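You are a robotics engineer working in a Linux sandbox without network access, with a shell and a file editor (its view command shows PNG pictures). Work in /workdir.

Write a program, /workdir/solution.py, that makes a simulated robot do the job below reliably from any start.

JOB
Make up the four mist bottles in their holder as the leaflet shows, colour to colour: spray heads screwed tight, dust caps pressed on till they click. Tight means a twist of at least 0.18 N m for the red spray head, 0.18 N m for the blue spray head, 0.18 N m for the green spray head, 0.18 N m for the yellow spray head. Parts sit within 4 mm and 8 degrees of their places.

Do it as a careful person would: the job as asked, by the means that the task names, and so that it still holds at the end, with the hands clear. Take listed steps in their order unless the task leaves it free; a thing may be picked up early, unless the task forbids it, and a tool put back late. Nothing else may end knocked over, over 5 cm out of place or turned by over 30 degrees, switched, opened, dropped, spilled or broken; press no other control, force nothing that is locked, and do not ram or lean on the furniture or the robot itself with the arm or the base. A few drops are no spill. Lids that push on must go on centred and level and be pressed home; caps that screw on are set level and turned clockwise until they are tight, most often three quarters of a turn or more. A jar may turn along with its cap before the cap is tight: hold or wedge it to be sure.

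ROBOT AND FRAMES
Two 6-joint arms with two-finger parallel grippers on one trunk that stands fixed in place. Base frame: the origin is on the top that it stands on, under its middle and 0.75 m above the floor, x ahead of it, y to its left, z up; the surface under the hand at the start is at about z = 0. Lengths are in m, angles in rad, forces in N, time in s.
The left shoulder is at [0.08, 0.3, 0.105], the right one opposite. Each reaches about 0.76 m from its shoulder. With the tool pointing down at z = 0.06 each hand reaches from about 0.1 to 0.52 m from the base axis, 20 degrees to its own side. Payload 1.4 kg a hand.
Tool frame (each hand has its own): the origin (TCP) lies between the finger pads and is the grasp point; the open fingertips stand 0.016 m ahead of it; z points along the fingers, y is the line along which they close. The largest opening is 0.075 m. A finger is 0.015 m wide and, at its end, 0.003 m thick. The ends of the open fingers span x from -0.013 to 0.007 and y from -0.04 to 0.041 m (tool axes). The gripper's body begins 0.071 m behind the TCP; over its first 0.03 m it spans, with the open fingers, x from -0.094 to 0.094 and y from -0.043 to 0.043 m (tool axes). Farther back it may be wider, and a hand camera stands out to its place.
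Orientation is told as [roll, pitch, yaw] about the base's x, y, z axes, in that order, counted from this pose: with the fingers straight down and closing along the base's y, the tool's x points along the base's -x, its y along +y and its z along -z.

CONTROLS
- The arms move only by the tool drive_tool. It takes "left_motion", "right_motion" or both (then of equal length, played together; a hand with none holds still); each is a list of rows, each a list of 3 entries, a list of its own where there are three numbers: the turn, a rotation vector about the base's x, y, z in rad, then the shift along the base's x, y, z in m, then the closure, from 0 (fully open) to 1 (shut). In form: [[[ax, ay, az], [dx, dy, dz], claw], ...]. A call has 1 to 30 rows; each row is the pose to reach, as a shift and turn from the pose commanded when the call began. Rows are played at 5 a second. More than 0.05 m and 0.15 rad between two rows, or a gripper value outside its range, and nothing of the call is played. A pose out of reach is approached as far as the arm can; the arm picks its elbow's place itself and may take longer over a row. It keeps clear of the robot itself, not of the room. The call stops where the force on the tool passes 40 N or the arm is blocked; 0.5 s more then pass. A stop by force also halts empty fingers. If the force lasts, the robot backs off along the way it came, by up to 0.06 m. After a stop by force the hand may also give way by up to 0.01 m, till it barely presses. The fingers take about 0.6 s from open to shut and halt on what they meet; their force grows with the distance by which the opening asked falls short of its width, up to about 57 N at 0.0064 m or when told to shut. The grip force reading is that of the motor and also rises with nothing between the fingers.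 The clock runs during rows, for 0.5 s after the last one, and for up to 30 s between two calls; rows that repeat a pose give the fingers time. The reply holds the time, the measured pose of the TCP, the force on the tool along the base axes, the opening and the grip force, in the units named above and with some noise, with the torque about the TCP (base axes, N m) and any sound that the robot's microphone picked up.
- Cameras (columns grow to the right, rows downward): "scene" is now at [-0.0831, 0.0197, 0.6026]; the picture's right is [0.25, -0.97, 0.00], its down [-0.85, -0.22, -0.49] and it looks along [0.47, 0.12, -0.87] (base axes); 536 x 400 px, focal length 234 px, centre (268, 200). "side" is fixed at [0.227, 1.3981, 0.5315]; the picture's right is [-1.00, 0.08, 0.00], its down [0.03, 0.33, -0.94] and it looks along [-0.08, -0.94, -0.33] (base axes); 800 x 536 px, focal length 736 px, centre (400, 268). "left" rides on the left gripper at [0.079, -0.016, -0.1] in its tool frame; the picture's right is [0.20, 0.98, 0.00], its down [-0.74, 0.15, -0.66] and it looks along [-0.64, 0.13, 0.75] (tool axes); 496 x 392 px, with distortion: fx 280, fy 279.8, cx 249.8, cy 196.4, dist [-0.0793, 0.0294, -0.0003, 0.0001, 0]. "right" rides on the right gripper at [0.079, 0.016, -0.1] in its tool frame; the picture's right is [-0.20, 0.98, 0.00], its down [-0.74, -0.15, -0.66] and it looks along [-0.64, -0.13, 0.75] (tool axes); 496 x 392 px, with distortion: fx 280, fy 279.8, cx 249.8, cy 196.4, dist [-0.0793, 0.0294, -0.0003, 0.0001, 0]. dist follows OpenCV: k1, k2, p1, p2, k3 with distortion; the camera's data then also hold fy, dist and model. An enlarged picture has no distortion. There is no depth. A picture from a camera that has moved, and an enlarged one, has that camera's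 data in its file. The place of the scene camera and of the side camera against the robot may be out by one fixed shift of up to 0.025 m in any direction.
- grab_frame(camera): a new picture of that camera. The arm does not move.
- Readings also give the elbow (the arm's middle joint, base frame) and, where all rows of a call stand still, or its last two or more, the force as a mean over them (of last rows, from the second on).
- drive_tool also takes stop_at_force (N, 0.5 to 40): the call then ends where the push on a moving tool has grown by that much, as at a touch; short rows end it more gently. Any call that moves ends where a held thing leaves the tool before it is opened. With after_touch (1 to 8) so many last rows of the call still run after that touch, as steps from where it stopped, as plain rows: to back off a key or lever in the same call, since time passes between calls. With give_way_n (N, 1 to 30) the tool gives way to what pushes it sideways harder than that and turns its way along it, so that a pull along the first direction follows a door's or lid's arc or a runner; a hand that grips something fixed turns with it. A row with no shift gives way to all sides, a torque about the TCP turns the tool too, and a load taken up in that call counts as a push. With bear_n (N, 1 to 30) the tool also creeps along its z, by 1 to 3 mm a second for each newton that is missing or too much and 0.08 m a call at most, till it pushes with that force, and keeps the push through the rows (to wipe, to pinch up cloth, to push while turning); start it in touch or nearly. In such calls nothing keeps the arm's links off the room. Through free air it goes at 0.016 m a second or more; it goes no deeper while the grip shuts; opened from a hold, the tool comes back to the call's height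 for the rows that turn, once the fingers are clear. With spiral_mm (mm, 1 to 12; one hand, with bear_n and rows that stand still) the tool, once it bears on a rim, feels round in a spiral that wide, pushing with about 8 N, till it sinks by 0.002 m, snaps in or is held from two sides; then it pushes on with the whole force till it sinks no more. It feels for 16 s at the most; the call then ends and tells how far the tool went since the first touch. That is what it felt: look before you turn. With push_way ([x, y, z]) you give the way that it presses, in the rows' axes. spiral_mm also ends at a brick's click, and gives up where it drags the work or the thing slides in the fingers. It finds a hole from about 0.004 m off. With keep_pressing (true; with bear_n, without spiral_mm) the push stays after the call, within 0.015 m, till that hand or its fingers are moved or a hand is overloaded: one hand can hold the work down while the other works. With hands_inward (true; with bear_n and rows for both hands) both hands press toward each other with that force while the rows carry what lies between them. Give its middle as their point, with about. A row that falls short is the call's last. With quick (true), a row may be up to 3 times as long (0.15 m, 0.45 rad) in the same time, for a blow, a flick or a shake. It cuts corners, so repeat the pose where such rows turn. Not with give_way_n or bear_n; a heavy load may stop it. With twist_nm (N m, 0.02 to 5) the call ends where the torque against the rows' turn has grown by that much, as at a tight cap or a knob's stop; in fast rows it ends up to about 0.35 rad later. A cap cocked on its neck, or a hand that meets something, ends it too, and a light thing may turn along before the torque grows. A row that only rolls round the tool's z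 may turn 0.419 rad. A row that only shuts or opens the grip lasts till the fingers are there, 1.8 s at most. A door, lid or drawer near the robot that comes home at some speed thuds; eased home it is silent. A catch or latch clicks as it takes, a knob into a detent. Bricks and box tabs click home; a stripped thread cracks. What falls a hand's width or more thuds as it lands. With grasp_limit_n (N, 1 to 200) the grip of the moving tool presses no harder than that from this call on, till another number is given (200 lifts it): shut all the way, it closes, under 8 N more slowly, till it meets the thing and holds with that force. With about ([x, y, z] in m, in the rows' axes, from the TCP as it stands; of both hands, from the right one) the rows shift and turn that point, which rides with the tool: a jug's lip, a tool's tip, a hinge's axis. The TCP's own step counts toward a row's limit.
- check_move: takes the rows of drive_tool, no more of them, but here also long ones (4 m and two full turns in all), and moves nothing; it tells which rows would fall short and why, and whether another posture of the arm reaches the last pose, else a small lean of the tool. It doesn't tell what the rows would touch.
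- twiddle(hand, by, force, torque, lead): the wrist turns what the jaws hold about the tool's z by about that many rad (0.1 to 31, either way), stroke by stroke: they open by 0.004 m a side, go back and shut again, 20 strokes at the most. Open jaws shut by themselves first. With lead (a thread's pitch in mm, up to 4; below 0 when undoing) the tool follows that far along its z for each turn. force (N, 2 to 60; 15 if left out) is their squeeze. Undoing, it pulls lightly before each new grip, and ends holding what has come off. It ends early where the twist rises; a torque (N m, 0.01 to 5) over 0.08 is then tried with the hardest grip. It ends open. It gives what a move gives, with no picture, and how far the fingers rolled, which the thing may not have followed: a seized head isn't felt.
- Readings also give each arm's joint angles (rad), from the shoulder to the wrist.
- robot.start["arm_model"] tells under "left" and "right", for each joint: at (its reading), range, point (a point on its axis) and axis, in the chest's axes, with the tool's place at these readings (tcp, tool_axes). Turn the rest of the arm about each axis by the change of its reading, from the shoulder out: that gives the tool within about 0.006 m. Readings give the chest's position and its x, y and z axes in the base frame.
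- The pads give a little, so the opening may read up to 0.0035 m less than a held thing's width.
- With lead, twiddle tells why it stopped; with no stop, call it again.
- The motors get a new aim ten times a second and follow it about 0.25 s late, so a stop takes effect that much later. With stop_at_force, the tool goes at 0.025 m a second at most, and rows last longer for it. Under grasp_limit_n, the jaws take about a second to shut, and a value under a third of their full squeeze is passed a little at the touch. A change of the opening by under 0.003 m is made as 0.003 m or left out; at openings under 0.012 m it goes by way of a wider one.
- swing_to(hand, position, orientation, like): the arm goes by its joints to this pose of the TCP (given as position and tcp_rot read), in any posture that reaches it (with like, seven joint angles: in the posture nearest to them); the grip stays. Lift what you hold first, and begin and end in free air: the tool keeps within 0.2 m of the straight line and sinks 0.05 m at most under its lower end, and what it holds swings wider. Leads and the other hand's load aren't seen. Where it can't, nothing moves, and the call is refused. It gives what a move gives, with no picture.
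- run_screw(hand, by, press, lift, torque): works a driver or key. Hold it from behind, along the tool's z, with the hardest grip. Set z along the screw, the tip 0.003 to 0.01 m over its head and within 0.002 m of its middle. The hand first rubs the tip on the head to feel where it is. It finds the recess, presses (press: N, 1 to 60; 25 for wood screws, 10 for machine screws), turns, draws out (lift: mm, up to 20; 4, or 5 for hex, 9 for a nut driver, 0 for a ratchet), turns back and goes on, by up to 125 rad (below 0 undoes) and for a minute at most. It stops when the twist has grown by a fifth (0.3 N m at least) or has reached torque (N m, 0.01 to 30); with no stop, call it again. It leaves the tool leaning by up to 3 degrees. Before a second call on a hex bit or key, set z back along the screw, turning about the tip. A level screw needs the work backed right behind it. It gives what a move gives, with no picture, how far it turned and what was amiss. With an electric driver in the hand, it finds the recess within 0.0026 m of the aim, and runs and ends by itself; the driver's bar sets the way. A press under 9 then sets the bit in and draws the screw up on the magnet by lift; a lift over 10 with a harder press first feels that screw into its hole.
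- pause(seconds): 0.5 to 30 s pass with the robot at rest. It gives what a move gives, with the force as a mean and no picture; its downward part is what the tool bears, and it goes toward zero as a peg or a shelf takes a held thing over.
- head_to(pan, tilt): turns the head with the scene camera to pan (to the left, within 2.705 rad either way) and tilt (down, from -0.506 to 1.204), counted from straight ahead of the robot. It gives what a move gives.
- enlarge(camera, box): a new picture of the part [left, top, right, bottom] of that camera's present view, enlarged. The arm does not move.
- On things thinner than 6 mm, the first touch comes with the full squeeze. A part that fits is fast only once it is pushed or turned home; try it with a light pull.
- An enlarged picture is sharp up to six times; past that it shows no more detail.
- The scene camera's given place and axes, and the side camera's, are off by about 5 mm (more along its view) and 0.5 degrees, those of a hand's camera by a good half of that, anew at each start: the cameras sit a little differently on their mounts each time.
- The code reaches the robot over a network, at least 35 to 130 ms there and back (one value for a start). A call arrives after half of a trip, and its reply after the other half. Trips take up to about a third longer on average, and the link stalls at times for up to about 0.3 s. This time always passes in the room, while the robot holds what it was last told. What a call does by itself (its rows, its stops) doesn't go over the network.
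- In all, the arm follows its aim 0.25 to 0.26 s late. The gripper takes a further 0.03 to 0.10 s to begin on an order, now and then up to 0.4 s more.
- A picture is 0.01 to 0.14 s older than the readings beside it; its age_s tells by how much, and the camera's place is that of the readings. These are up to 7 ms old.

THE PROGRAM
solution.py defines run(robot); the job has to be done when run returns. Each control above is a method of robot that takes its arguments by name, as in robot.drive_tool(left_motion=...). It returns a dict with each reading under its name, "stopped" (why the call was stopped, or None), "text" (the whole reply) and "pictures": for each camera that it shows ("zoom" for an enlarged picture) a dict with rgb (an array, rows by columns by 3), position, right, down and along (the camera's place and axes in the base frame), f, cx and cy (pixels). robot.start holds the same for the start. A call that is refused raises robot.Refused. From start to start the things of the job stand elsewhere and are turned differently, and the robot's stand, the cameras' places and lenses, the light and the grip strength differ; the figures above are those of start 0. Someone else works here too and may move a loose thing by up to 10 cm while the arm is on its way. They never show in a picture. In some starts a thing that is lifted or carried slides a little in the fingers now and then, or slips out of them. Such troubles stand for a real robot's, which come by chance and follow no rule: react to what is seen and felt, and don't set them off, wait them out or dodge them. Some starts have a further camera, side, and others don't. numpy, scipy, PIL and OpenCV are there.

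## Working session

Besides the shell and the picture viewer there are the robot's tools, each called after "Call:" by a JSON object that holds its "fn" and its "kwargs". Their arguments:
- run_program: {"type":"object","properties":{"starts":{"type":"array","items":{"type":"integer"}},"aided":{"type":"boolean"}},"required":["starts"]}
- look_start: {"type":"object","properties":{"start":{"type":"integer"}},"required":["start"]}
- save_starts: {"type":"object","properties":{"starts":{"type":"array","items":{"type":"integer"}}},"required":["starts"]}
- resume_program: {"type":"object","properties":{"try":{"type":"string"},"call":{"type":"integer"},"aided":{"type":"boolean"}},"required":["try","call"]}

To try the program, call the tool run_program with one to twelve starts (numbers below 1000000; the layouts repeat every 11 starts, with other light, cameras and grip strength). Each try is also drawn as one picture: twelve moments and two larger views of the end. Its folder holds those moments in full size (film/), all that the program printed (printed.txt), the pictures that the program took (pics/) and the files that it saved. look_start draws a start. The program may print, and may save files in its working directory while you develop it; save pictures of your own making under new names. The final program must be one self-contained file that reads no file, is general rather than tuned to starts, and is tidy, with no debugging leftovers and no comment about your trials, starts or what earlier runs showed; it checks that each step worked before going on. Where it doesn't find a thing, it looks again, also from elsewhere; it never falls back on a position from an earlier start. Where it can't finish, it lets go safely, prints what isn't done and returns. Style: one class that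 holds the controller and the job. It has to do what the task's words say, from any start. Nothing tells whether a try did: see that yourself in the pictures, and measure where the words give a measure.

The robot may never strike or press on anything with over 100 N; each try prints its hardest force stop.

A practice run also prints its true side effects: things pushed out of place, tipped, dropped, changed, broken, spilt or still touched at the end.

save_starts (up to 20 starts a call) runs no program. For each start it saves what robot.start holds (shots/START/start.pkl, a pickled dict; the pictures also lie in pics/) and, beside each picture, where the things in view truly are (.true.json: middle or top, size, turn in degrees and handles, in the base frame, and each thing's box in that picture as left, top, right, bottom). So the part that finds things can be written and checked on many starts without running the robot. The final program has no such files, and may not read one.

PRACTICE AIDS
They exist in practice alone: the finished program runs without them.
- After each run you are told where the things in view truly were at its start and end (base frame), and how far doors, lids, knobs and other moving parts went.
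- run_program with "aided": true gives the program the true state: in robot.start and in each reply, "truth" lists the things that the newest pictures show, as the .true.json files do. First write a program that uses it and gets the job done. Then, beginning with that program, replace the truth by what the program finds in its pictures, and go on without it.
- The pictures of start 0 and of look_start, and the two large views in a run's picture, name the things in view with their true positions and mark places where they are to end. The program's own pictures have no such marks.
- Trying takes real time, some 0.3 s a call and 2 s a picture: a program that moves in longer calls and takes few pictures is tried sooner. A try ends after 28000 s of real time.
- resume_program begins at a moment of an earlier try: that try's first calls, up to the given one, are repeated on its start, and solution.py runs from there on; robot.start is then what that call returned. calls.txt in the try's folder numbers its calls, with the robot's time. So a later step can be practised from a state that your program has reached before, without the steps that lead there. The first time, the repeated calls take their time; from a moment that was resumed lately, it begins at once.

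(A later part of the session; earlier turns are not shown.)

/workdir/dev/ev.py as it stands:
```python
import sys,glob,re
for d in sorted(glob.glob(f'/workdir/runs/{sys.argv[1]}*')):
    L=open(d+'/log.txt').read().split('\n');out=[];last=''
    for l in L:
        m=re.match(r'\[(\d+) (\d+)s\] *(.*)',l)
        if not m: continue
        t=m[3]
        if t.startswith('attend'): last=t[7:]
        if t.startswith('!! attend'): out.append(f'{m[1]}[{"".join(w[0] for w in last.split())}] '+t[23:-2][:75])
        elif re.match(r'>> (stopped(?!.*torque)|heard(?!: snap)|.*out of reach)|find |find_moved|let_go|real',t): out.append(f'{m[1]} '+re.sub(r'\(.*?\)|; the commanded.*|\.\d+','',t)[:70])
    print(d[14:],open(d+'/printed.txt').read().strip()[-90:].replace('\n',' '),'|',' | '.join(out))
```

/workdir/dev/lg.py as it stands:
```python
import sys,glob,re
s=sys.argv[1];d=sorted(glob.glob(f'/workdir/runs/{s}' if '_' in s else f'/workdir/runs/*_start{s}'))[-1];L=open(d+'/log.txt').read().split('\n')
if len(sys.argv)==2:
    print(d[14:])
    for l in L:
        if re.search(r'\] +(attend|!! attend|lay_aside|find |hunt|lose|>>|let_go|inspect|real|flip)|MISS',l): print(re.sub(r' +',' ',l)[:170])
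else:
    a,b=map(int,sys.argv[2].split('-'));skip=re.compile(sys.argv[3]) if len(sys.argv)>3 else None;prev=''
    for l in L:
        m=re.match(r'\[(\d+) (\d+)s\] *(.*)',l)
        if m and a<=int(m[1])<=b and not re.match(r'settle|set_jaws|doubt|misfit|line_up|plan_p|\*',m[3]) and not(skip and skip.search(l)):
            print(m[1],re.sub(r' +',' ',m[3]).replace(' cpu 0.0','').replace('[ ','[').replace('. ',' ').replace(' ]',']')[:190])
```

```bash
cd /workdir; cat src/e_plan.py src/f_move.py
```

```text
    # ------------------------------------------------------------ planning

    def world(self, arm, ignored=None, parked=True):
        """What an arm has to keep clear of, with the other arm parked or where it is."""
        skipped = [each for each in (arm, arm.held, ignored) if each]
        return obstacles([body for body in self.bodies(parked) if body[0] not in skipped]
                         + [(None, OUT_OF_BOUNDS, pose())])

    def headroom(self):
        """The height to keep above while a bottle may stand unseen."""
        return 0.0 if all(bottle.known for bottle in self.bottles) else 0.15

    def room(self, arm, joints):
        return joint_room(joints - self.errors[arm.offsets])

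    def ease(self, arm, tools, gap, world, spare):
        """How well, from 0 to 1, an arm fits at tool poses with some room to spare."""
        joints = solve_joints(arm.base, tools)
        merits = np.clip((self.room(arm, joints) - 0.03) / 0.12, 0, 1)
        alive = np.flatnonzero(merits)
        for some in np.array_split(alive, len(alive) // 400 + 1) if len(alive) else ():
            room = clearance(arm, joints[some], gap, world, enough=0.007 + spare)
            merits[some] = np.clip((room - spare) / 0.007, 0, merits[some]) * (1 - 0.04 * abs(joints[some, 4:]).sum(1))
        return merits

    def rate(self, arm, tools, way, world, most=1.0):
        """Merits, from 0 (impossible) to `most`, of tool poses that are reached from above, or better from behind too."""
        merits = np.where((abs(tools[..., 2, 1]) < 0.55) & (tools[..., 2, 2] < 0.7), most, 0.0).ravel()
        flat, fair = tools.reshape(-1, 4, 4), 0.5 * (way.lift > 0.02)
        for back, lift, spare, least in ((0, 1, 0.004, 0), (0, 0, 0.001, 0), (0, 0.5, 0.001, 0),
                                         (1, 0, 0.004, fair), (0.5, 0, 0.001, fair)):
            alive = merits > least
            stage = pose(lift * way.lift * Z) @ flat[alive] @ pose(-back * way.back * Z)
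            merits[alive] = np.clip(self.ease(arm, stage, way.opening, world, spare), least, merits[alive])
        return merits.reshape(tools.shape[:-2])

    def standoff(self, arm, tool, thing):
        """The step from a grip to a pose clear of the thing: back along the tool where there is room, else up."""
        way = thing.way
        behind = tool @ pose(np.outer((-0.5, -1), way.back * Z))
        if self.ease(arm, behind, way.opening, self.world(arm, thing), 0.003).min() > 0.2:
            return -way.back * tool[:3, 2]
        return min(way.lift, 0.06) * Z

    def grip_merits(self, thing, frames, way, most=(1.0, 1.0)):
        """Merits by frame, arm, spin and grip, which are no higher than `most` gives by arm and grip."""
        tools = spun(np.array(frames))[:, :, None] @ way.grips
        return np.stack([self.rate(arm, tools, way, self.world(arm, thing), limit)
                         for arm, limit in zip(self.arms, most)], axis=1)

    def free_rests(self, thing, arms):
        """Batches of rest poses on clear table, the handiest for these arms first."""
        spots = np.array(list(itertools.product(np.arange(0.1, 0.55, 0.04), np.arange(-0.64, 0.65, 0.04), [0.03])))
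        world = obstacles([body for body in self.bodies(parked=True) if body[0] is not thing])
        room = distances(carry(world.inverse, spots), world.sizes[:, None]).min(0)
        tall = distances(carry(world.inverse, spots + 0.1 * Z), world.sizes[:, None]).min(0)
        awkward = sum(abs(np.linalg.norm((spots - arm.base[:3, 3])[:, :2], axis=1) - 0.3) for arm in arms)
        awkward += self.random.uniform(0, 0.1, len(spots)) - room.clip(0, 0.07) - 3 * tall.clip(0, 0.14)
        spots = spots[np.argsort(awkward)][room[np.argsort(awkward)] > thing.form.radius + 0.025]
        rests = [SPINS[:1] @ rest if is_upright(rest) else SPINS[::2] @ rest
                 for rest in RESTS[thing.kind][:2 if thing.kind == "bottle" else 1]]
        for first in range(0, min(len(spots), 36), 3):
            yield (pose(spots[first:first + 3] * (1, 1, 0))[:, None] @ np.vstack(rests)).reshape(-1, 4, 4)

    def plan_relay(self, thing, way, first, last):
        """A rest on the table between a first and a last grip, whose merits are given by arm and grip."""
        best = Record(merit=0, frame=None, merits=0 * first)
        arms = [self.arms[merits.max(1).argmax()] for merits in (first, last)]
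        for tried, rests in enumerate(self.free_rests(thing, arms)):
            downs = self.grip_merits(thing, rests, way, first * (first > best.merit)).max(2)
            rests, downs = (each[downs.max((1, 2)) > best.merit] for each in (rests, downs))
            if len(rests):
                down = downs.max((1, 2))
                up = self.grip_merits(thing, rests, STYLES[thing.kind], last * (last > best.merit)).max((1, 2, 3))
                index = np.argmax(np.minimum(down, up) + 0.1 * (down + up))
                if min(down[index], up[index]) > best.merit:
                    best = Record(merit=min(down[index], up[index]), frame=rests[index], merits=downs[index])
            if best.merit > min(first.max(), last.max(), 0.7) * (0.85 - 0.07 * tried):
                break
        return best

    def plan_pick(self, thing, goal):
        """The arm, the style and the tool's pose on the thing, for the goal or for a relay."""
        usual, frame, plans = STYLES[thing.kind], self.frame(thing), []
        there = self.grip_merits(thing, [goal], usual)[0].max(1)
        for rank, way in enumerate([usual] + SPARE_STYLES[thing.kind]):
            here = self.grip_merits(thing, [frame], way)[0]
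            if way is usual:
                plans.append((np.minimum(here.max(1), there).max(), way, here, there))
            worth = min(here.max(), there.max(), 0.7) * 0.4 / (1 + 0.3 * rank)
            if worth > max(plan[0] for plan in plans) * 1.2:
                relay = self.plan_relay(thing, way, here.max(1), there)
                plans.append((min(worth, relay.merit * 0.5), way, here, relay.merits))
        merit, way, here, onward = max(plans, key=lambda plan: plan[0])
        if merit <= 0:
            raise RuntimeError(f"no grip takes the {thing.name} to its place")
        both = np.minimum(here, onward[:, None])
        score = np.sqrt(both) + 0.2 * (here + onward[:, None]) - way.dislike
        score += self.random.uniform(0, min(0.12 * thing.tries, 0.4), score.shape)
        arm, spin, grip = np.unravel_index(np.where(both > 0, score, -1).argmax(), score.shape)
        return self.arms[arm], way, inverse(frame) @ spun(frame)[spin] @ way.grips[grip]

    def plan_place(self, arm, goal):
        """The best turn about its axis in which the held thing can be put at a goal, and its merit."""
        frames = spun(goal)
        merits = self.rate(arm, frames @ inverse(arm.held.local), arm.held.way, self.world(arm))
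        steady = merits + 0.1 * (np.roll(merits, 1) + np.roll(merits, -1)) * (merits > 0)
        index = np.argmax(steady * self.random.uniform(1 - min(0.15 * arm.held.tries, 0.5), 1, len(merits)))
        return inverse(goal) @ frames[index], merits[index]

    def plan_rest(self, arm, goal=None):
        """A rest on the table for the held thing, if possible one from which it can go on to a goal."""
        thing, usual = arm.held, STYLES[arm.held.kind]
        way = Record(**{**vars(thing.way), "grips": inverse(thing.local)[None]})
        last = np.ones((2, len(usual.grips))) if goal is None else self.grip_merits(thing, [goal], usual)[0].max(1)
        return self.plan_relay(thing, way, np.array([[float(each is arm)] for each in self.arms]), last)

    def share_out_tubes(self):
        """Gives each bottle one of the loose tubes, so that one hand can take each the whole way."""
        stacks = [stack for stack in self.stacks if stack[1].known and stack[1].parent in (self.rack, None)]
        tubes, way = [stack[1] for stack in stacks], STYLES["tube"]
        here, there = ([self.grip_merits(tube, [where(tube)], way)[0].max(1) for tube in tubes]
                       for where in (self.frame, self.goal))
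        for stack, index in zip(stacks, max(itertools.permutations(range(len(tubes))), key=lambda order: sum(
                math.log(0.02 + np.minimum(here[index], goal).max()) for index, goal in zip(order, there)))):
            stack[1], tubes[index].support = tubes[index], stack[0]

    def plan_press(self, cap):
        """The arm, and the tool's pose from the cap's origin, to press it with the shut fingertips."""
        way = STYLES["press"]
        merits = self.grip_merits(cap, [pose(self.frame(cap)[:3, 3])], way)[0]
        if merits.max() <= 0:
            raise RuntimeError(f"no hand can press the {cap.name}")
        score = np.sqrt(merits) - 3 * way.dislike + self.random.uniform(0, 0.1 * cap.tries, merits.shape)
        arm, spin, grip = np.unravel_index(np.where(merits > 0, score, -1).argmax(), score.shape)
        return self.arms[arm], SPINS[spin] @ way.grips[grip]

    def plan_strokes(self, head):
        """The arm, the grip and the clockwise run of angles in which a head can be turned farthest."""
        way, plans = STYLES["screw"], []
        frames = [pose(self.frame(head.parent)[:3, 3] + height * Z) for height in (HEAD_HOME, head.local[2, 3])]
        for arm, merits in zip(self.arms, self.grip_merits(head, frames, way).min(0)):
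            for grip, column, dislike in zip(way.grips, merits.T, way.dislike):
                run = longest_run(column > 0.1)[:23]
                if len(run) > 2:
                    angles = np.unwrap(run * math.tau / len(SPINS))[::-1]
                    plans.append((math.log(len(run) - 1) - 6 * dislike, arm, grip, angles))
        if not plans:
            raise RuntimeError(f"no hand can turn the {head.name}")
        return max(plans, key=lambda plan: plan[0] + self.random.uniform(0, 0.1 * head.tries))[1:]

    def viewpoint(self, arm, target, ranges, owners, used, along, margin):
        """A posture, unlike the used ones, in which the hand's camera sees a point, best from along an axis."""
        cameras = (pose(target) @ SPINS[::2, None, None, None] @ turn(1, np.array([0.15, 0.5, 0.85, 1.2]))[:, None, None]
                   @ DOWN @ SPINS[::3, None] @ pose(-np.outer(ranges, Z)) @ turn(0, -0.2)).reshape(-1, 4, 4)
        joints = solve_joints(arm.base, cameras @ inverse(CAMERA_MOUNTS[arm.name]))
        eyes, joints = (each[self.room(arm, joints) > 0.15] for each in (cameras[:, :3, 3], joints))
        planes = np.concatenate([form.planes @ inverse(frame) for other, form, frame in self.bodies()
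                                 if other is None or other not in (arm, *owners)])
        score = self.random.uniform(0, 0.2, len(joints)) - 0.15 * np.linalg.norm(joints - arm.joints, axis=1)
        if len(used):
            score += 0.6 * np.linalg.norm(joints[:, None] - used, axis=2).min(1).clip(0, 2.2)
        if along is not None:
            score += 2 * abs(unit(eyes - target) @ along)
        world = self.world(arm, parked=False)
        for some in np.array_split(np.argsort(-score), len(score) // 60 + 1) if len(score) else ():
            good = (pierce(planes, target, eyes[some]).min(1) > 1) & (lowest(arm, joints[some]) > self.headroom())
            good &= clearance(arm, joints[some], arm.gap, world, arm.held, margin) >= margin
            if good.any():
                return joints[some[good.argmax()]]
        return None

    def route(self, arm, goal):
        """Postures between which straight joint moves are clear, from a roadmap that is checked as it is used."""
        world, ends = self.world(arm, parked=False), np.array([self.true_joints(arm), goal])
        at_ends = clearance(arm, ends, arm.gap, world, arm.held) - 0.001
        least_room = min(0.04, self.room(arm, ends).min() - 0.005)
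        floor = min(self.headroom(), lowest(arm, ends).min()) - 0.01

        def free(joints, margin):
            needed = (at_ends + 0.04 * abs(joints[:, None] - ends).max(2)).min(1).clip(None, margin)
            return ((self.room(arm, joints) > least_room) & (lowest(arm, joints) > floor)
                    & (clearance(arm, joints, arm.gap, world, arm.held) >= needed))

        if free(joint_line(*ends, 0.025), 0.025).all():
            return [goal]
        line = np.linspace(*ends, 5)
        raised = np.vstack([line + rise * np.array(way) for rise in (0.12, 0.3, 0.6)
                            for way in ((0, -1, 0, 0, 0, 0), (0, -1, 0, 0.8, 0, 0), (0, -1, 0.8, 0, 0, 0))])
        for margin, count in ((0.025, 60), (0.015, 200), (0.006, 300)):
            around = np.vstack([line, raised, [PARK] * 8])[self.random.integers(len(raised) + 13, size=count)]
            nodes = np.vstack([raised, PARK, around + self.random.normal(0, 0.3, (count, 6))])
            nodes = np.vstack([ends, nodes[free(nodes, margin)]])
            costs = np.linalg.norm((nodes[:, None] - nodes) * (1.5, 1.5, 1.2, 1, 1, 0.7), axis=2) + 0.3
            checked = set()
            for _ in range(count):
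                before = dijkstra(costs, indices=1, return_predecessors=True)[1]
                if before[0] < 0:
                    break
                path = [0]
                while path[-1] != 1:
                    path.append(before[path[-1]])
                for a, b in zip(path, path[1:]):
                    if (a, b) not in checked and not free(joint_line(nodes[a], nodes[b], 0.025), margin).all():
                        costs[a, b] = costs[b, a] = 0
                        break
                    checked.add((a, b))
                else:
                    return nodes[path[1:]]
        return []

    # ------------------------------------------------------------ moving

    def follow(self, arm, postures, pace=1.0, touching=False, **stops):
        """Drives through true postures and gives the reason if that was stopped.

        In free air the rows count from where the arm is, in touch from where it was last sent.
        """
        postures = np.array(postures)
        if np.isnan(postures).any():
            raise RuntimeError(f"the {arm.name} arm does not reach")
        aims = postures - self.joint_errors(arm, postures - self.joint_errors(arm, postures))
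        aims = np.vstack([arm.aim if touching else arm.joints, aims])
        aims = np.vstack([joint_line(a, b, 0.02) for a, b in zip(aims, aims[1:])])
        change = np.diff(tool_pose(arm.home, aims), axis=0)
        effort = np.max([np.linalg.norm(change[:, :3, 3], axis=1) / 0.04, abs(np.diff(aims, axis=0)).max(1) / 0.14,
                         np.linalg.norm(change[:, :3, :3], axis=(1, 2)) / math.sqrt(2) / 0.125], axis=0)
        effort = np.r_[0, np.cumsum(effort + 1e-9)] / pace
        marks = np.r_[np.linspace(0, effort[-1], math.ceil(effort[-1]) + 1), effort[-1]]
        aims = np.array([np.interp(marks, effort, column) for column in aims.T]).T
        lags = np.array(list(itertools.accumulate(
            np.diff(aims, axis=0), lambda lag, step: np.clip(lag + 4 * step, -BACKLASH, BACKLASH), initial=arm.lag)))
        for first in range(0, len(aims) - 1, 28):
            start, *poses = tool_pose(arm.home, (aims + lags - lags[0])[first:first + 29])
            rows = [[step[3:].tolist(), step[:3].tolist(), arm.claw] for step in (between(start, end) for end in poses)]
            reply = self.note(self.robot.drive_tool(**{arm.name + "_motion": rows}, **stops))
            arm.aim, arm.lag = (arm.joints, np.zeros(6)) if reply["stopped"] else (aims[-1], lags[-1])
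            if reply["stopped"]:
                return reply["stopped"]
        return None

    def move(self, arm, postures, pace=1.0, touching=False):
        stopped = self.follow(arm, postures, pace, touching)
        if stopped:
            raise RuntimeError(stopped)

    def travel(self, arm, goal, optional=False):
        """Goes round everything to a posture and tells whether there was a way."""
        postures = [] if np.isnan(goal).any() else self.route(arm, goal)
        if not len(postures) and not optional:
            raise RuntimeError(f"the {arm.name} arm finds no clear way")
        for posture in postures:
            self.move(arm, [posture])
            if np.linalg.norm(between(self.frame(arm), tool_pose(arm.base, posture))[:3]) > 0.03:
                raise RuntimeError(f"the {arm.name} arm fell short")
        return len(postures) > 0

    def slide(self, arm, goal, pace=0.5, touching=False):
        """Takes the tool to a pose in a straight line."""
        start = self.frame(arm)
        step = between(start, goal)
        count = math.ceil(max(np.linalg.norm(step[:3]) / 0.012, np.linalg.norm(step[3:]) / 0.1, 1))
        poses = np.array([nudged(start, step * (index + 1) / count) for index in range(count)])
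        self.move(arm, solve_joints(arm.base, poses), pace, touching)

    def settle(self, arm, goal, within=0.0007, rounds=4):
        """Slides to a pose and works off what the soft joints leave, but does not force its way."""
        for round_ in range(rounds):
            apart, askew = np.linalg.norm(between(self.frame(arm), goal).reshape(2, 3), axis=1)
            if apart < within and askew < 0.013 + 10 * within:
                break
            if round_ > 1 and apart > 0.005:
                raise RuntimeError(f"the {arm.name} hand is blocked")
            self.slide(arm, goal, 0.4)

    def pushing(self, arm, tools, force):
        """Postures to aim for so that the soft arm presses down at these poses."""
        joints = solve_joints(arm.base, tools)
        return np.array([posture - force * jacobian(frames, frames[6, :3, 3])[2] / STIFFNESS
                         for posture, frames in zip(joints, link_frames(arm.base, joints))])

    def set_jaws(self, arm, gap, force=20):
        if gap == 0 or abs(arm.gap - gap) > 0.002:
            arm.claw = float(np.clip(1 - gap / 0.075, 0, 1))
            self.note(self.robot.drive_tool(**{arm.name + "_motion": [[[0, 0, 0], [0, 0, 0], arm.claw]]},
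                                            grasp_limit_n=force))

    def park(self, arm, swing=0.0):
        posture = PARK + np.r_[swing * arm.side, np.zeros(5)]
        if abs(self.true_joints(arm) - posture).max() > 0.15:
            self.travel(arm, posture)

    def other(self, arm):
        return self.arms[arm is self.arms[0]]

    def reach(self, arm, tool):
        """Takes a hand to a pose, with the other one out of the way."""
        self.park(self.other(arm))
        self.travel(arm, solve_joints(arm.base, tool))
        arm.retreat = tool

    def withdraw(self, arm):
        """Goes straight back to the last pose that was clear of the work."""
        tool, arm.retreat = arm.retreat, None
        if tool is not None:
            self.settle(arm, tool, 0.005, rounds=2)
```

```bash
cd /workdir/dev; cat ../src/z_log.py; python ev.py 032
```

```text
# ================================================================ DEV LOGGING
import os, time, pickle, traceback, json
import ctypes
    for _n in ('openblas_set_num_threads', 'openblas_set_num_threads64_', 'scipy_openblas_set_num_threads64_', 'scipy_openblas_set_num_threads'):
        try: getattr(ctypes.CDLL(_p), _n)(1)
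        except Exception: pass
cv2.setNumThreads(1)
np.set_printoptions(precision=1, suppress=True, linewidth=200)
_L = Record(f=open('log.txt', 'w'), depth=0, n=0, t=0.0, fits=[], truth=None, robot=None)
os.makedirs('ov', exist_ok=True); os.makedirs('ck', exist_ok=True)
def say(*a): print(f'[{getattr(_L.robot, "_n", 0)} {_L.t:.0f}s]', ' ' * _L.depth, *a, file=_L.f, flush=True)
def _short(a):
    if isinstance(a, Record): return getattr(a, 'name', '?')
    if isinstance(a, (list, tuple)) and a and isinstance(a[0], Record): return '[' + ','.join(map(_short, a)) + ']'
    if isinstance(a, np.ndarray): return str(a[:3, 3] * 1e3) if a.shape == (4, 4) else str(np.round(a, 2).tolist()) if a.size <= 6 else '.'
    if isinstance(a, float): return f'{a:.4g}'
    return str(a)[:60] if isinstance(a, (str, int, bool, type(None))) else '.'
def _wrap(name, after=None):
    if not hasattr(MistBottleJob, name): return
    f = getattr(MistBottleJob, name)
    def g(self, *a, **k):
        say(name, *map(_short, a)); _L.depth += 1; t0 = time.process_time()
        try: r = f(self, *a, **k)
        except Exception as e:
            say('!!', name, repr(e)[:200]); raise
        finally: _L.depth -= 1
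        if after: after(self, r, time.process_time() - t0, *a)
        return r
    setattr(MistBottleJob, name, g)
_LEN = {'bottle': .135, 'tube': .132, 'head': .044, 'cap': .030, 'holder': .039}
def _err(job, thing, truth):
    best = None
    for t in truth or ():
        if t['name'] == thing.name and thing.kind in _LEN:
            F = job.frame(thing); T = turn(2, math.radians(t['yaw'])) @ turn(0, math.radians(t['tilt']))
            d = (F[:3, 3] + F[:3, 2] * _LEN[thing.kind] / 2 - t['centre']) * 1e3; k = 0 if thing.kind == 'holder' else 2
            if best is None or np.linalg.norm(d) < best[0]: best = np.linalg.norm(d), f' E{d} {math.degrees(angle_between(F[:3, k], T[:3, k])):.0f}d'
    return best[1] if best else ''
def _tag(t): return (t.colour or ' ')[0].strip() + t.kind[:2]
_note = MistBottleJob.note
def note(self, reply):
    _L.t = reply['time_s']; _L.robot = self.robot
    for l in reply.get('text', '').split('\n'):
        if l.startswith(('heard', 'stopped')) or 'reach' in l or 'short' in l: say('  >>', l[:170])
    self_ = _note(self, reply); _L.last = reply
    return self_
MistBottleJob.note = note
_measure = MistBottleJob.measure
def measure(self, view, thing):
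    r = _measure(self, view, thing)
    if r: _L.fits.append((thing, r, project(view, carry(r.frame, r.edges[:, :3])), sum(f[0] is thing for f in _L.fits)))
    return r
MistBottleJob.measure = measure
def _flush():
    v = getattr(_L, 'view', None)
    if v is None: return
    im = np.clip(v.rgb, 0, 255).astype(np.uint8).copy()
    for thing, r, px, x in _L.fits[-40:]:
        for p, g in zip(px, r.good): cv2.circle(im, (int(p[0] * 4), int(p[1] * 4)), 3, (0, 255, 0) if g > .5 else (255, 0, 255), -1, cv2.LINE_AA, 2)
        p = px.mean(0); cv2.putText(im, f'{_tag(thing)}{r.quality:.2f}', (int(p[0]) + 8, int(p[1]) + 10 * int(x)), 0, .38, (0, 255, 255), 1)
    cv2.putText(im, f'{v.id} {v.name}', (4, 14), 0, .5, (255, 0, 0), 1)
    cv2.imwrite(f'ov/{v.id:04d}.jpg', im[..., ::-1]); _L.fits = []; _L.view = None
_shoot = MistBottleJob.shoot
def shoot(self, *a, **k):
    _flush(); v = _shoot(self, *a, **k); v.id = getattr(self.robot, '_n', 0); _L.view = v
    return v
MistBottleJob.shoot = shoot
def state(job): return {k: v for k, v in job.__dict__.items() if k != 'robot'}
def dump(job, name, **more):
    for v in job.lenses.values(): v.layers = {}
    st = state(job); st['lenses'] = {k: Record(**dict(v.__dict__, rgb=v.rgb.shape)) for k, v in job.lenses.items()}
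    forms = [t.form for t in job.things]
    for t in job.things: t.form = None
    for t in job.things: t.usual = getattr(t, 'way', None) is STYLES.get(t.kind)
    pickle.dump(dict(st, **more), open(f'ck/{name}.pkl', 'wb'))
    for t, f in zip(job.things, forms): t.form = f
def restore(robot, path):
    job = MistBottleJob.__new__(MistBottleJob); job.__dict__.update(pickle.load(open(path, 'rb'))); job.robot = robot
    for t in job.things:
        t.form = SHAPES[t.kind]
        if getattr(t, 'usual', True): t.way = STYLES.get(t.kind)
    job.stacks = list(map(list, job.stacks))
    for a in job.arms: a.__dict__.setdefault('lag', np.zeros(6))
    for t in job.things: t.__dict__.setdefault('missed', False)
    for v in job.lenses.values(): v.rgb = np.zeros(v.rgb, np.float32)
    return job
_see = MistBottleJob.see
def see(self, view, wanted=(), *a, **k):
    n = len(_L.fits); t0 = time.process_time()
    dump(self, 'last', view=Record(**dict(view.__dict__, layers={}, rgb=view.rgb.astype(np.float16))))
    seen = _see(self, view, wanted, *a, **k); out = []
    for thing, r, _, x in _L.fits[n:]:
        out.append(f'{"" if thing in seen else "~"}{_tag(thing)}{"+" * min(x, 2)}:{r.quality:.2f}/{r.surprise:.0f}')
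    miss = [t for t in wanted if t not in seen]
    if miss: os.rename('ck/last.pkl', f'ck/miss{view.id}.pkl')
    say(f'see#{view.id}', view.name, f'f{view.f:.0f} {time.process_time() - t0:.1f}s', *out, '|', *[_tag(t) + _err(self, t, _L.truth) for t in wanted], 'MISS' * bool(miss))
    return seen
MistBottleJob.see = see
def LOGSTROKE(job, arm, head):
    r = _L.last; tr = _L.truth or ()
    say('  TQ', r[arm.name + '_wrist_torque'], 'F', r[arm.name + '_force'], f'z {head.local[2, 3] * 1e3:.1f}', [(t['yaw'], t['tilt'], t['centre'][2]) for t in tr if t['name'] in (head.name, head.support.name)])
def report(job):
    truth = None
    if _L.truth is not None:
        truth = _L.all
    for t in job.things:
        if t.kind != 'jaws': say('  *', t.name, (f'{job.frame(t)[:3, 3] * 1e3} sense {t.sense:.1f} on {_short(t.parent)}' + _err(job, t, truth)) if t.known else 'UNKNOWN')
    for a in job.arms: say('  *', a.name, 'off', job.errors[a.offsets] * 1e3, 'sag', job.errors[a.sag] * 1e3, 'mount', job.errors[a.mount] * 1e3, 'stand', job.errors[a.stand] * 1e3)
    say('  * scene', job.errors[job.scene_slot] * 1e3)
def _adopted(self, r, dt, view, thing, frame, result):
    _L.fits.append((thing, result, project(view, carry(result.frame, result.edges[:, :3])), 0))
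    say('  adopted', f'#{view.id} q{result.quality:.2f}', _short(self.frame(thing)), _err(self, thing, _L.truth))
def _settled(self, r, dt, arm, goal, *a):
    d = between(self.frame(arm), goal); say('  left', d[:3] * 1e3, np.degrees(d[3:]), 'F', _L.last[arm.name + '_force'])
def _jaws(self, r, dt, arm, *a): say('  gap', arm.gap, _L.last[arm.name + '_finger_force'])
def _result(self, r, dt, *a): say('  ->', *(map(_short, r) if isinstance(r, tuple) else [_short(r)]), f'cpu {dt:.1f}')
_wrap('adopt', _adopted); _wrap('settle', _settled); _wrap('set_jaws', _jaws)
_route = MistBottleJob.route
def route(self, arm, goal):
    t0 = time.process_time(); r = _route(self, arm, goal); say('route', arm.name, _short(goal), len(r), f'legs cpu {time.process_time() - t0:.1f}'); return r
MistBottleJob.route = route
_wrap('plan_relay', lambda s, r, dt, *a: say('  ->', f'{r.merit:.2f}', _short(r.frame), f'cpu {dt:.1f}'))
_wrap('plan_strokes', lambda s, r, dt, *a: say('  ->', r[0].name, f'lean {math.degrees(math.acos(-r[1][2, 2])):.0f} arc {len(r[2]) * 10 - 10} cpu {dt:.1f}'))
for _n in 'plan_pick plan_place plan_press doubt stroke misfit'.split(): _wrap(_n, _result)
for _n in ('hunt calibrate find_large flip pick_up put_down find recover screw press attend take_view deliver lay_aside release lose '
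           'turn_head line_up let_go find_moved make_out_ends inspect').split(): _wrap(_n)
_attend = MistBottleJob.attend
def attend(self, part):
    dump(self, f't{getattr(self.robot, "_n", 0)}')
    return _attend(self, part)
MistBottleJob.attend = attend
_recover = MistBottleJob.recover
def recover(self):
    _L.fails = getattr(_L, 'fails', 0) + 1
    if _L.fails > DEV.get('maxfail', 99): raise OSError('enough')
    return _recover(self)
MistBottleJob.recover = recover
_tell = MistBottleJob.tell_ends
def tell_ends(self, view, thing, result):
    if thing.kind == 'cap' and _L.truth and thing.parent is None:
        e = _err(self, thing, _L.truth)
        if e and view.f / np.linalg.norm(result.frame[:3, 3] - view.pose[:3, 3]) > 700:
            with open('caps.pkl', 'ab') as f:
                px = project(view, carry(result.frame, thing.form.corners)); lo = px.min(0).astype(int).clip(0); hi = px.max(0).astype(int)
                pickle.dump(dict(rgb=view.rgb[lo[1]:hi[1], lo[0]:hi[0]].astype(np.float16), f=view.f, centre=view.centre - lo, pose=view.pose, frame=result.frame, screens=result.screens.astype(np.float32), wrong=int(e.split()[-1][:-1]) > 90, colour=thing.colour, name=view.name), f)
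    return _tell(self, view, thing, result)
MistBottleJob.tell_ends = tell_ends
class _Robot:
    def __init__(s, r): s.r = r
    def __getattr__(s, k):
        v = getattr(s.r, k)
        if k == 'drive_tool':
            def d(**kw):
                r = v(**kw); keep = lambda x: {a: b for a, b in x.items() if a.startswith(('left_', 'right_', 'stopped', 'time'))}
                with open('drive.pkl', 'ab') as f: pickle.dump((getattr(s.r, '_n', 0), kw, keep(getattr(_L, 'last', {})), keep(r)), f)
                return r
            return d
        if k != 'enlarge': return v
        def f(**kw):
            r = v(**kw); _L.truth = r.get('truth'); _L.all = getattr(_L, 'all', []); names = {t['name'] for t in _L.truth or ()}
            _L.all = [t for t in _L.all if t['name'] not in names] + list(_L.truth or ())
            return r
        return f
DEV = json.load(open('/workdir/dev/opts.json'))
def run(robot):
    robot = _Robot(robot); t0 = time.time()
    try:
        if 'pictures' in robot.start and 'left' in (robot.start['pictures'] or {}): job = MistBottleJob(robot)
        else: job = restore(robot, DEV['resume']); job.note(robot.start) if 'time_s' in robot.start else None
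        exec(open(DEV['do']).read() if DEV['do'].endswith('.py') else DEV['do'], dict(globals(), job=job, robot=robot))
    except Exception:
        say(traceback.format_exc()); print(traceback.format_exc()[-100:])
    _flush(); report(job); dump(job, 'end'); say('real', time.time() - t0, 'cpu', time.process_time())
032_start66 All four bottles are made up. | 1505 real 2901 cpu 129
032_start67 All four bottles are made up. | 689 >> left hand out of reach, approached as far as the arm can: row 5  | 981 >> stopped in row 6 : the force on the tool passed its limit at 40 N  | 1278[ysh] 'the yellow spray head is not where it should be | 1279 find yellow spray head | 1736 real 3163 cpu 151
032_start68 All four bottles are made up. | 1450 real 2770 cpu 147
032_start69 All four bottles are made up. | 673[bsh] 'the left hand is blocked | 1128[bsh] 'the left hand is blocked | 1361[rdc] 'the red dust cap is not where it should be | 1534 find red dust cap | 1609 real 2820 cpu 154
032_start70 All four bottles are made up. | 117[bmb] 'the blue mist bottle does not go onto its seat | 317[dt] 'the left hand is blocked | 1632 real 2955 cpu 139
032_start71 All four bottles are made up. | 110[bmb] 'the blue mist bottle does not go onto its seat | 124[bmb] 'the right hand is blocked | 705 >> right hand out of reach, approached as far as the arm can: row 1  | 1295[rdc] 'the red dust cap is not where it should be | 1437 find red dust cap | 1528 real 2792 cpu 123
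032_start72 Not done: green spray head of the green bottle, green dust cap of the green bottle | 965[gsh] 'the green spray head is not where it should be | 1164 find green spray head | 1289[gsh] 'the green spray head was not found | 1290 find green spray head | 1439[gsh] 'the green spray head was not found | 1619 real 2822 cpu 138
032_start73 Not done: blue spray head of the blue bottle, blue dust cap of the blue bottle | 643[bsh] 'the blue spray head is not where it should be | 1057 find blue spray head | 1187[bsh] 'the blue spray head was not found | 1188 find blue spray head | 1311[bsh] 'the blue spray head was not found | 1469 real 2685 cpu 159
```

```bash
cd /workdir/dev; python lg.py 72 935-966 | cut -c1-210 | tail -75
```

```text
935 see#935 right f439 0.1s ghe:0.89/0 | ghe E[1.2 -2 0] 13d 
935 deliver green spray head
935 -> [0 0 0.] 0.9602
935 put_down right green mist bottle [0 0 129.]
935 route right [1.16, 0.1, 2.21, -0.72, 0.83, 0.02] 1 legs
937 see#937 right f262 0.1s bhe:0.87/2 ghe:0.94/0 gbo:0.94/1 tu:0.85/4 tu:0.95/0 | ghe E[0.8 -1.7 1.2] 1d gbo E[1.2 -1.7 -0.8] 0d 
941 left [0.3 -0.9 -0.3] [-0.2 0.1 -0.1] F [0.3, -0.6, 1.7]
942 see#942 right f410 0.2s bhe:0.84/1 ghe:0.89/0 gbo:0.89/1 ybo:0.81/2 tu:0.99/3 | ghe E[1.2 -1.5 0.3] 1d gbo E[1.3 -1.8 -0.7] 1d 
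942 -> 0.0007784
942 -> 0.0007784
946 left [0.2 -0.1 -4.3] [-0.3 0.4 -0.1] F [-0.7, -0.5, -1.9]
950 left [-0.9 -0.4 -1.6] [-0.3 0.2 -0] F [-2.8, -3.6, -0.3]
951 see#951 right f464 0.1s bhe:0.86/1 ghe:0.88/0 gbo:0.86/3 ybo:0.87/3 ~tu:0.97/3 | ghe E[1.1 -1.8 0.5] 1d gbo E[1.1 -1.9 0.2] 0d 
951 -> 0.0006837
951 -> 0.0006837
954 left [-0.2 0.1 -0.1] [0 0.2 0.1] F [-0.5, 0.4, 0.2]
955 -> 0.002556 0.00779 0.02925
957 left [0.6 -2.2 -5] [-1 0.4 -0.1] F [-0.6, 1.2, 2.8]
958 see#958 right f262 0.2s bhe:0.91/1 ghe:0.89/0 bbo:0.91/4 gbo:0.81/4 ybo:0.84/2 tu:0.90/1 | ghe E[0.2 -1.7 0.8] 2d 
958 -> 0.001164 0.007116 0.02597
958 release right green mist bottle [0 0 129.] [0.0, 0.0, 0.0, 0.02, 0.02, 0.0]
959 gap 0.05 0.1
961 left [0.6 0.6 -4.1] [-0.8 0.1 0.2] F [-0.3, -2.2, 0.7]
962 see#962 right f563 0.2s bhe:0.90/1 ~ghe:0.24/1 bbo:0.80/1 gbo:0.84/1 ybo:0.84/4 tu:0.94/1 ~ghe+:0.50/16 ~ghe++:0.74/10 | ghe E[14.8 -2 -2.2] 32d MISS
963 see#963 scene f1573 0.3s bhe:0.90/2 ~ghe:0.39/9 bbo:0.77/0 gbo:0.64/1 ybo:0.84/1 tu:0.68/2 ~ghe+:0.40/2 ~ghe++:0.50/2 | ghe E[14.5 -1.7 -2.2] 32d MISS
963 take_view left [0.36, 0.06, 0.16]
963 route left [-0.32, -0.12, 1.78, 0.93, 0.46, -0.76] 1 legs
965 see#965 left f634 0.3s bhe:0.84/2 ~ghe:0.21/2 bbo:0.86/3 gbo:0.89/4 ybo:0.80/2 tu:0.78/3 ~ghe+:0.32/3 ~ghe++:0.32/0 | ghe E[14.2 -1.9 -2.1] 33d MISS
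965 lose green spray head
965 !! release RuntimeError('the green spray head is not where it should be')
965 !! put_down RuntimeError('the green spray head is not where it should be')
965 !! deliver RuntimeError('the green spray head is not where it should be')
965 !! attend RuntimeError('the green spray head is not where it should be')
965 recover
966 attend yellow spray head
966 -> 0.4162 -0.1432 1.844
966 pick_up yellow spray head
966 -> right ? [-7.5 -0 12.4] cpu 0.3
966 gap 0.05 0.0
966 route left [0.0, -0.9, 2.0, -0.2, 0.0, 0.0] 1 legs
```

```bash
cd /workdir/dev; python ov.py 3 72:948-965; cat ov.py
```

```text
import sys,glob,cv2,numpy as np
def go(specs,n=4,w=420):
    ims=[]
    for sp in specs:
        run,ids=sp.split(':');d=sorted(glob.glob(f'/workdir/runs/{run}' if '_' in run else f'/workdir/runs/*_start{run}'))[-1]
        for i in ids.split(','):
            a,_,b=i.partition('-')
            for k in range(int(a),int(b or a)+1):
                im=cv2.imread(f'{d}/ov/{k:04d}.jpg') if glob.glob(f'{d}/ov/{k:04d}.jpg') else None
                if im is not None: ims.append(cv2.resize(im,(w,int(w*.77)),interpolation=cv2.INTER_AREA))
    n=min(n,len(ims))
    while len(ims)%n:ims.append(ims[0]*0)
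    cv2.imwrite('/tmp/a.png',np.vstack([np.hstack(ims[k:k+n]) for k in range(0,len(ims),n)]))
a=sys.argv[1:];n=4;w=420
if a[0].isdigit(): n=int(a.pop(0));w=520 if n<=3 else 420 if n==4 else 330
go(a,n,w)
```

View /tmp/a.png

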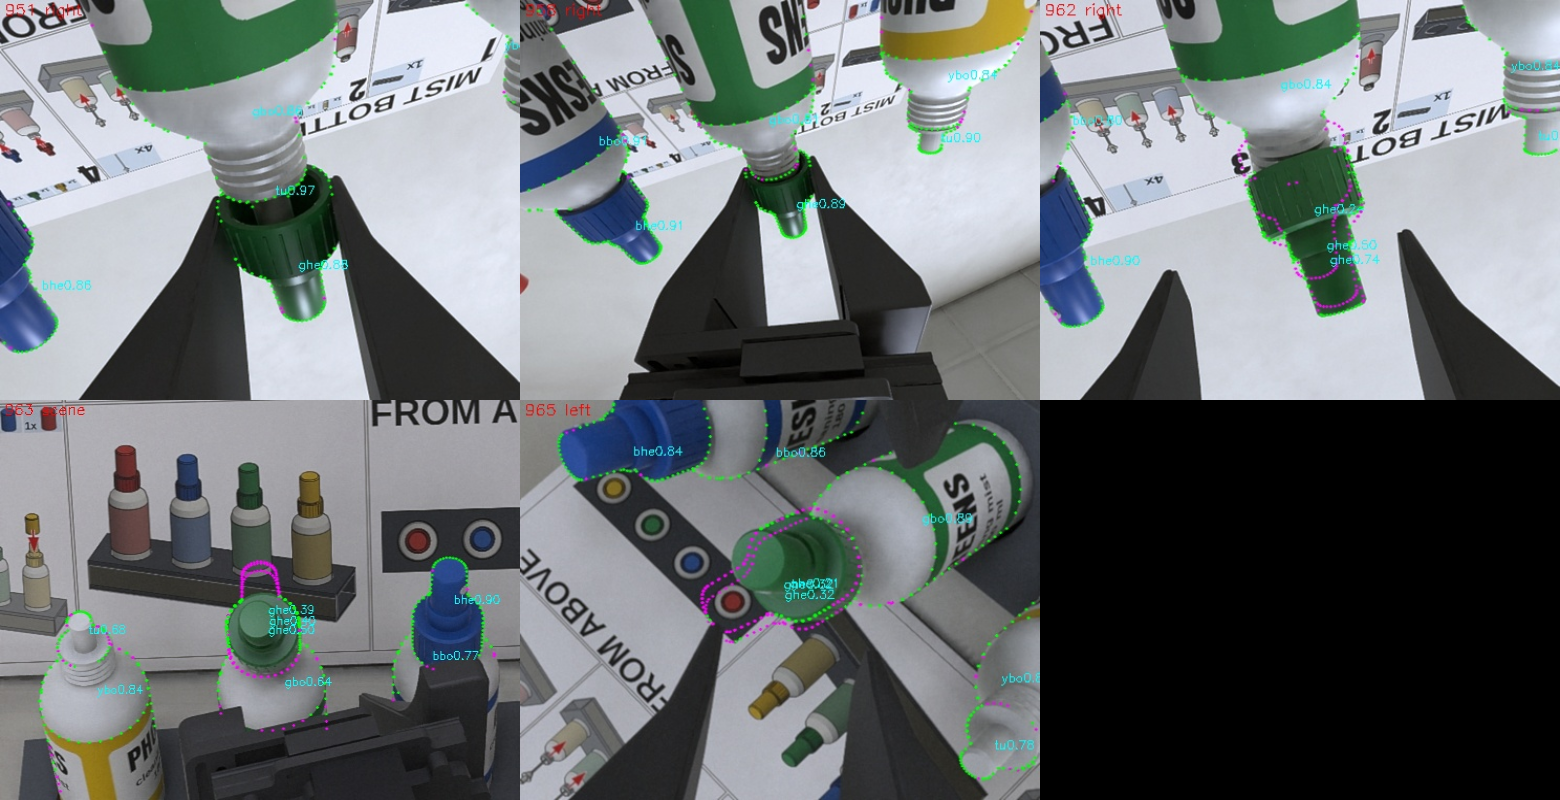

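```bash
cd /workdir/dev; for s in 66 67 68 69 70 71 72 73; do echo == $s; grep -a -B1 -A4 "release .* mist bottle \[0 0 129\|release .* spray head" ../runs/032_start$s/log.txt | grep -a -v "gap\|left \[" | sed -e 's/see#[0-9]* //' -e 's/f[0-9]* 0\..s.*|/|/' | cut -c1-100 | tr -s ' ' | paste -sd' ' | sed 's/ -- /\n/g' | sed -e 's/\[[0-9]* [0-9]*s\]//g' -e 's/\[0.0, 0.0.*0.0\]//' | cut -c1-200; done
```

```text
== 66
 -> 0.001123 0.006001 0.01822 cpu 0.0  release right red spray head [ 0. 0. 20.]   set_jaws right 0.044  settle right [271.6 233.5 161. ] 0.005
 -> 0.0006832 0.005718 0.02295 cpu 0.0  release left blue spray head [ 0. 0. 20.]   set_jaws left 0.044
 -> 0.0002131 0.001241 0.01076 cpu 0.0  release left green spray head [ 0. 0. 20.]   set_jaws left 0.044
 -> 0.001313 0.005828 0.009972 cpu 0.0  release right yellow spray head [ 0. 0. 20.]   set_jaws right 0.044  settle right [284.8 -20.7 161.9] 0.005
== 67
 lose yellow spray head  !! release RuntimeError('the yellow spray head is not where it should be')  !! put_down RuntimeError('the yellow spray head is not where it should be')  !! deliver RuntimeErro
 -> 0.001239 0.005408 0.005018 cpu 0.0  release left red spray head [ 0. 0. 20.]   set_jaws left 0.044
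 -> 0.0001638 0.0004986 0.008576 cpu 0.0  release right blue spray head [ 0. 0. 20.]   set_jaws right 0.044  settle right [ 245.5 -190.2 218.6] 0.005
 -> 0.00195 0.005568 0.02573 cpu 0.0  release right green spray head [ 0. 0. 20.]   set_jaws right 0.044  settle right [ 306.2 -226.3 180. ] 0.005
 -> 0.0003463 0.00188 0.02547 cpu 0.0  release right yellow spray head [ 0. 0. 20.]   set_jaws right 0.044  settle right [ 376.4 -207.6 183.3] 0.005
== 68
 -> 0.001646 0.005819 0.02012 cpu 0.0  release right red spray head [ 0. 0. 20.]   set_jaws right 0.044  settle right [ 220.5 -138.8 171.9] 0.005
 -> 0.0007107 0.005733 0.02639 cpu 0.0  release left blue spray head [ 0. 0. 20.]   set_jaws left 0.044
 -> 0.0004093 0.007292 0.01607 cpu 0.0  release right green spray head [ 0. 0. 20.]   set_jaws right 0.044  settle right [ 290. -274.4 225.5] 0.005
 -> 0.0007405 0.001072 0.02254 cpu 0.0  release right yellow spray head [ 0. 0. 20.]   set_jaws right 0.044  settle right [ 294.7 -347.2 222.4] 0.005
== 69
 -> 0.0006605 0.001369 0.01989 cpu 0.0  release left blue spray head [ 0. 0. 20.]   set_jaws left 0.044
 -> 0.001409 0.00551 0.01374 cpu 0.0  release right green spray head [ 0. 0. 20.]   set_jaws right 0.044  settle right [233.4 103.8 158.2] 0.005
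 -> 0.000979 0.001575 0.01974 cpu 0.0  release right yellow spray head [ 0. 0. 20.]   set_jaws right 0.044  settle right [230.4 64.7 177.7] 0.005
 -> 0.0003358 0.005752 0.009877 cpu 0.0  release right red spray head [ 0. 0. 20.]   set_jaws right 0.044  settle right [237.8 251.8 161.8] 0.005
== 70
 -> 0.001254 0.001492 0.007804 cpu 0.0  release left red spray head [ 0. 0. 20.]   set_jaws left 0.044
 -> 0.001256 0.001097 0.01055 cpu 0.0  release left blue spray head [ 0. 0. 20.]   set_jaws left 0.044
 -> 0.0009123 0.005629 0.01484 cpu 0.0  release right green spray head [ 0. 0. 20.]   set_jaws right 0.044  settle right [220.5 -12.8 149.8] 0.005
 -> 0.0002582 -0.0003671 0.02077 cpu 0.0  release right yellow spray head [ 0. 0. 20.]   set_jaws right 0.044  settle right [217.1 -81.4 157.9] 0.005
== 71
 -> 0.0008728 0.006062 0.03468 cpu 0.0  release right blue spray head [ 0. 0. 20.]   set_jaws right 0.044  settle right [268. 134.2 152.6] 0.005
 -> 0.0009346 -0.0006937 0.04398 cpu 0.0  release right green spray head [ 0. 0. 20.]   set_jaws right 0.044  settle right [268.3 209.5 157.9] 0.005
 -> 0.0005317 0.002755 0.02407 cpu 0.0  release left yellow spray head [ 0. 0. 20.]   set_jaws left 0.044
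 -> 0.001021 0.006627 0.01526 cpu 0.0  release right red spray head [ 0. 0. 20.]   set_jaws right 0.044  settle right [287.1 24.5 167.1] 0.005
== 72
 lose green spray head  !! release RuntimeError('the green spray head is not where it should be')  !! put_down RuntimeError('the green spray head is not where it should be')  !! deliver RuntimeError('
 -> 0.0003502 0.005803 0.01868 cpu 0.0  release right red spray head [ 0. 0. 20.]   set_jaws right 0.044  settle right [316.1 -93.6 158.8] 0.005
 -> 0.0007954 0.006069 0.02818 cpu 0.0  release left blue spray head [ 0. 0. 20.]   set_jaws left 0.044
 -> 0.001387 0.006106 0.01278 cpu 0.0  release right yellow spray head [ 0. 0. 20.]   set_jaws right 0.044  settle right [310. 100.4 173.2] 0.005
== 73
 lose blue spray head  !! release RuntimeError('the blue spray head is not where it should be')  !! put_down RuntimeError('the blue spray head is not where it should be')  !! deliver RuntimeError('the
 -> 0.0006747 0.005237 0.02463 cpu 0.0  release left red spray head [ 0. 0. 20.]   set_jaws left 0.044
 -> 0.0003791 0.0009275 0.01398 cpu 0.0  release left green spray head [ 0. 0. 20.]   set_jaws left 0.044
 -> 0.0005997 0.0007788 0.01044 cpu 0.0  release left yellow spray head [ 0. 0. 20.]   set_jaws left 0.044
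```

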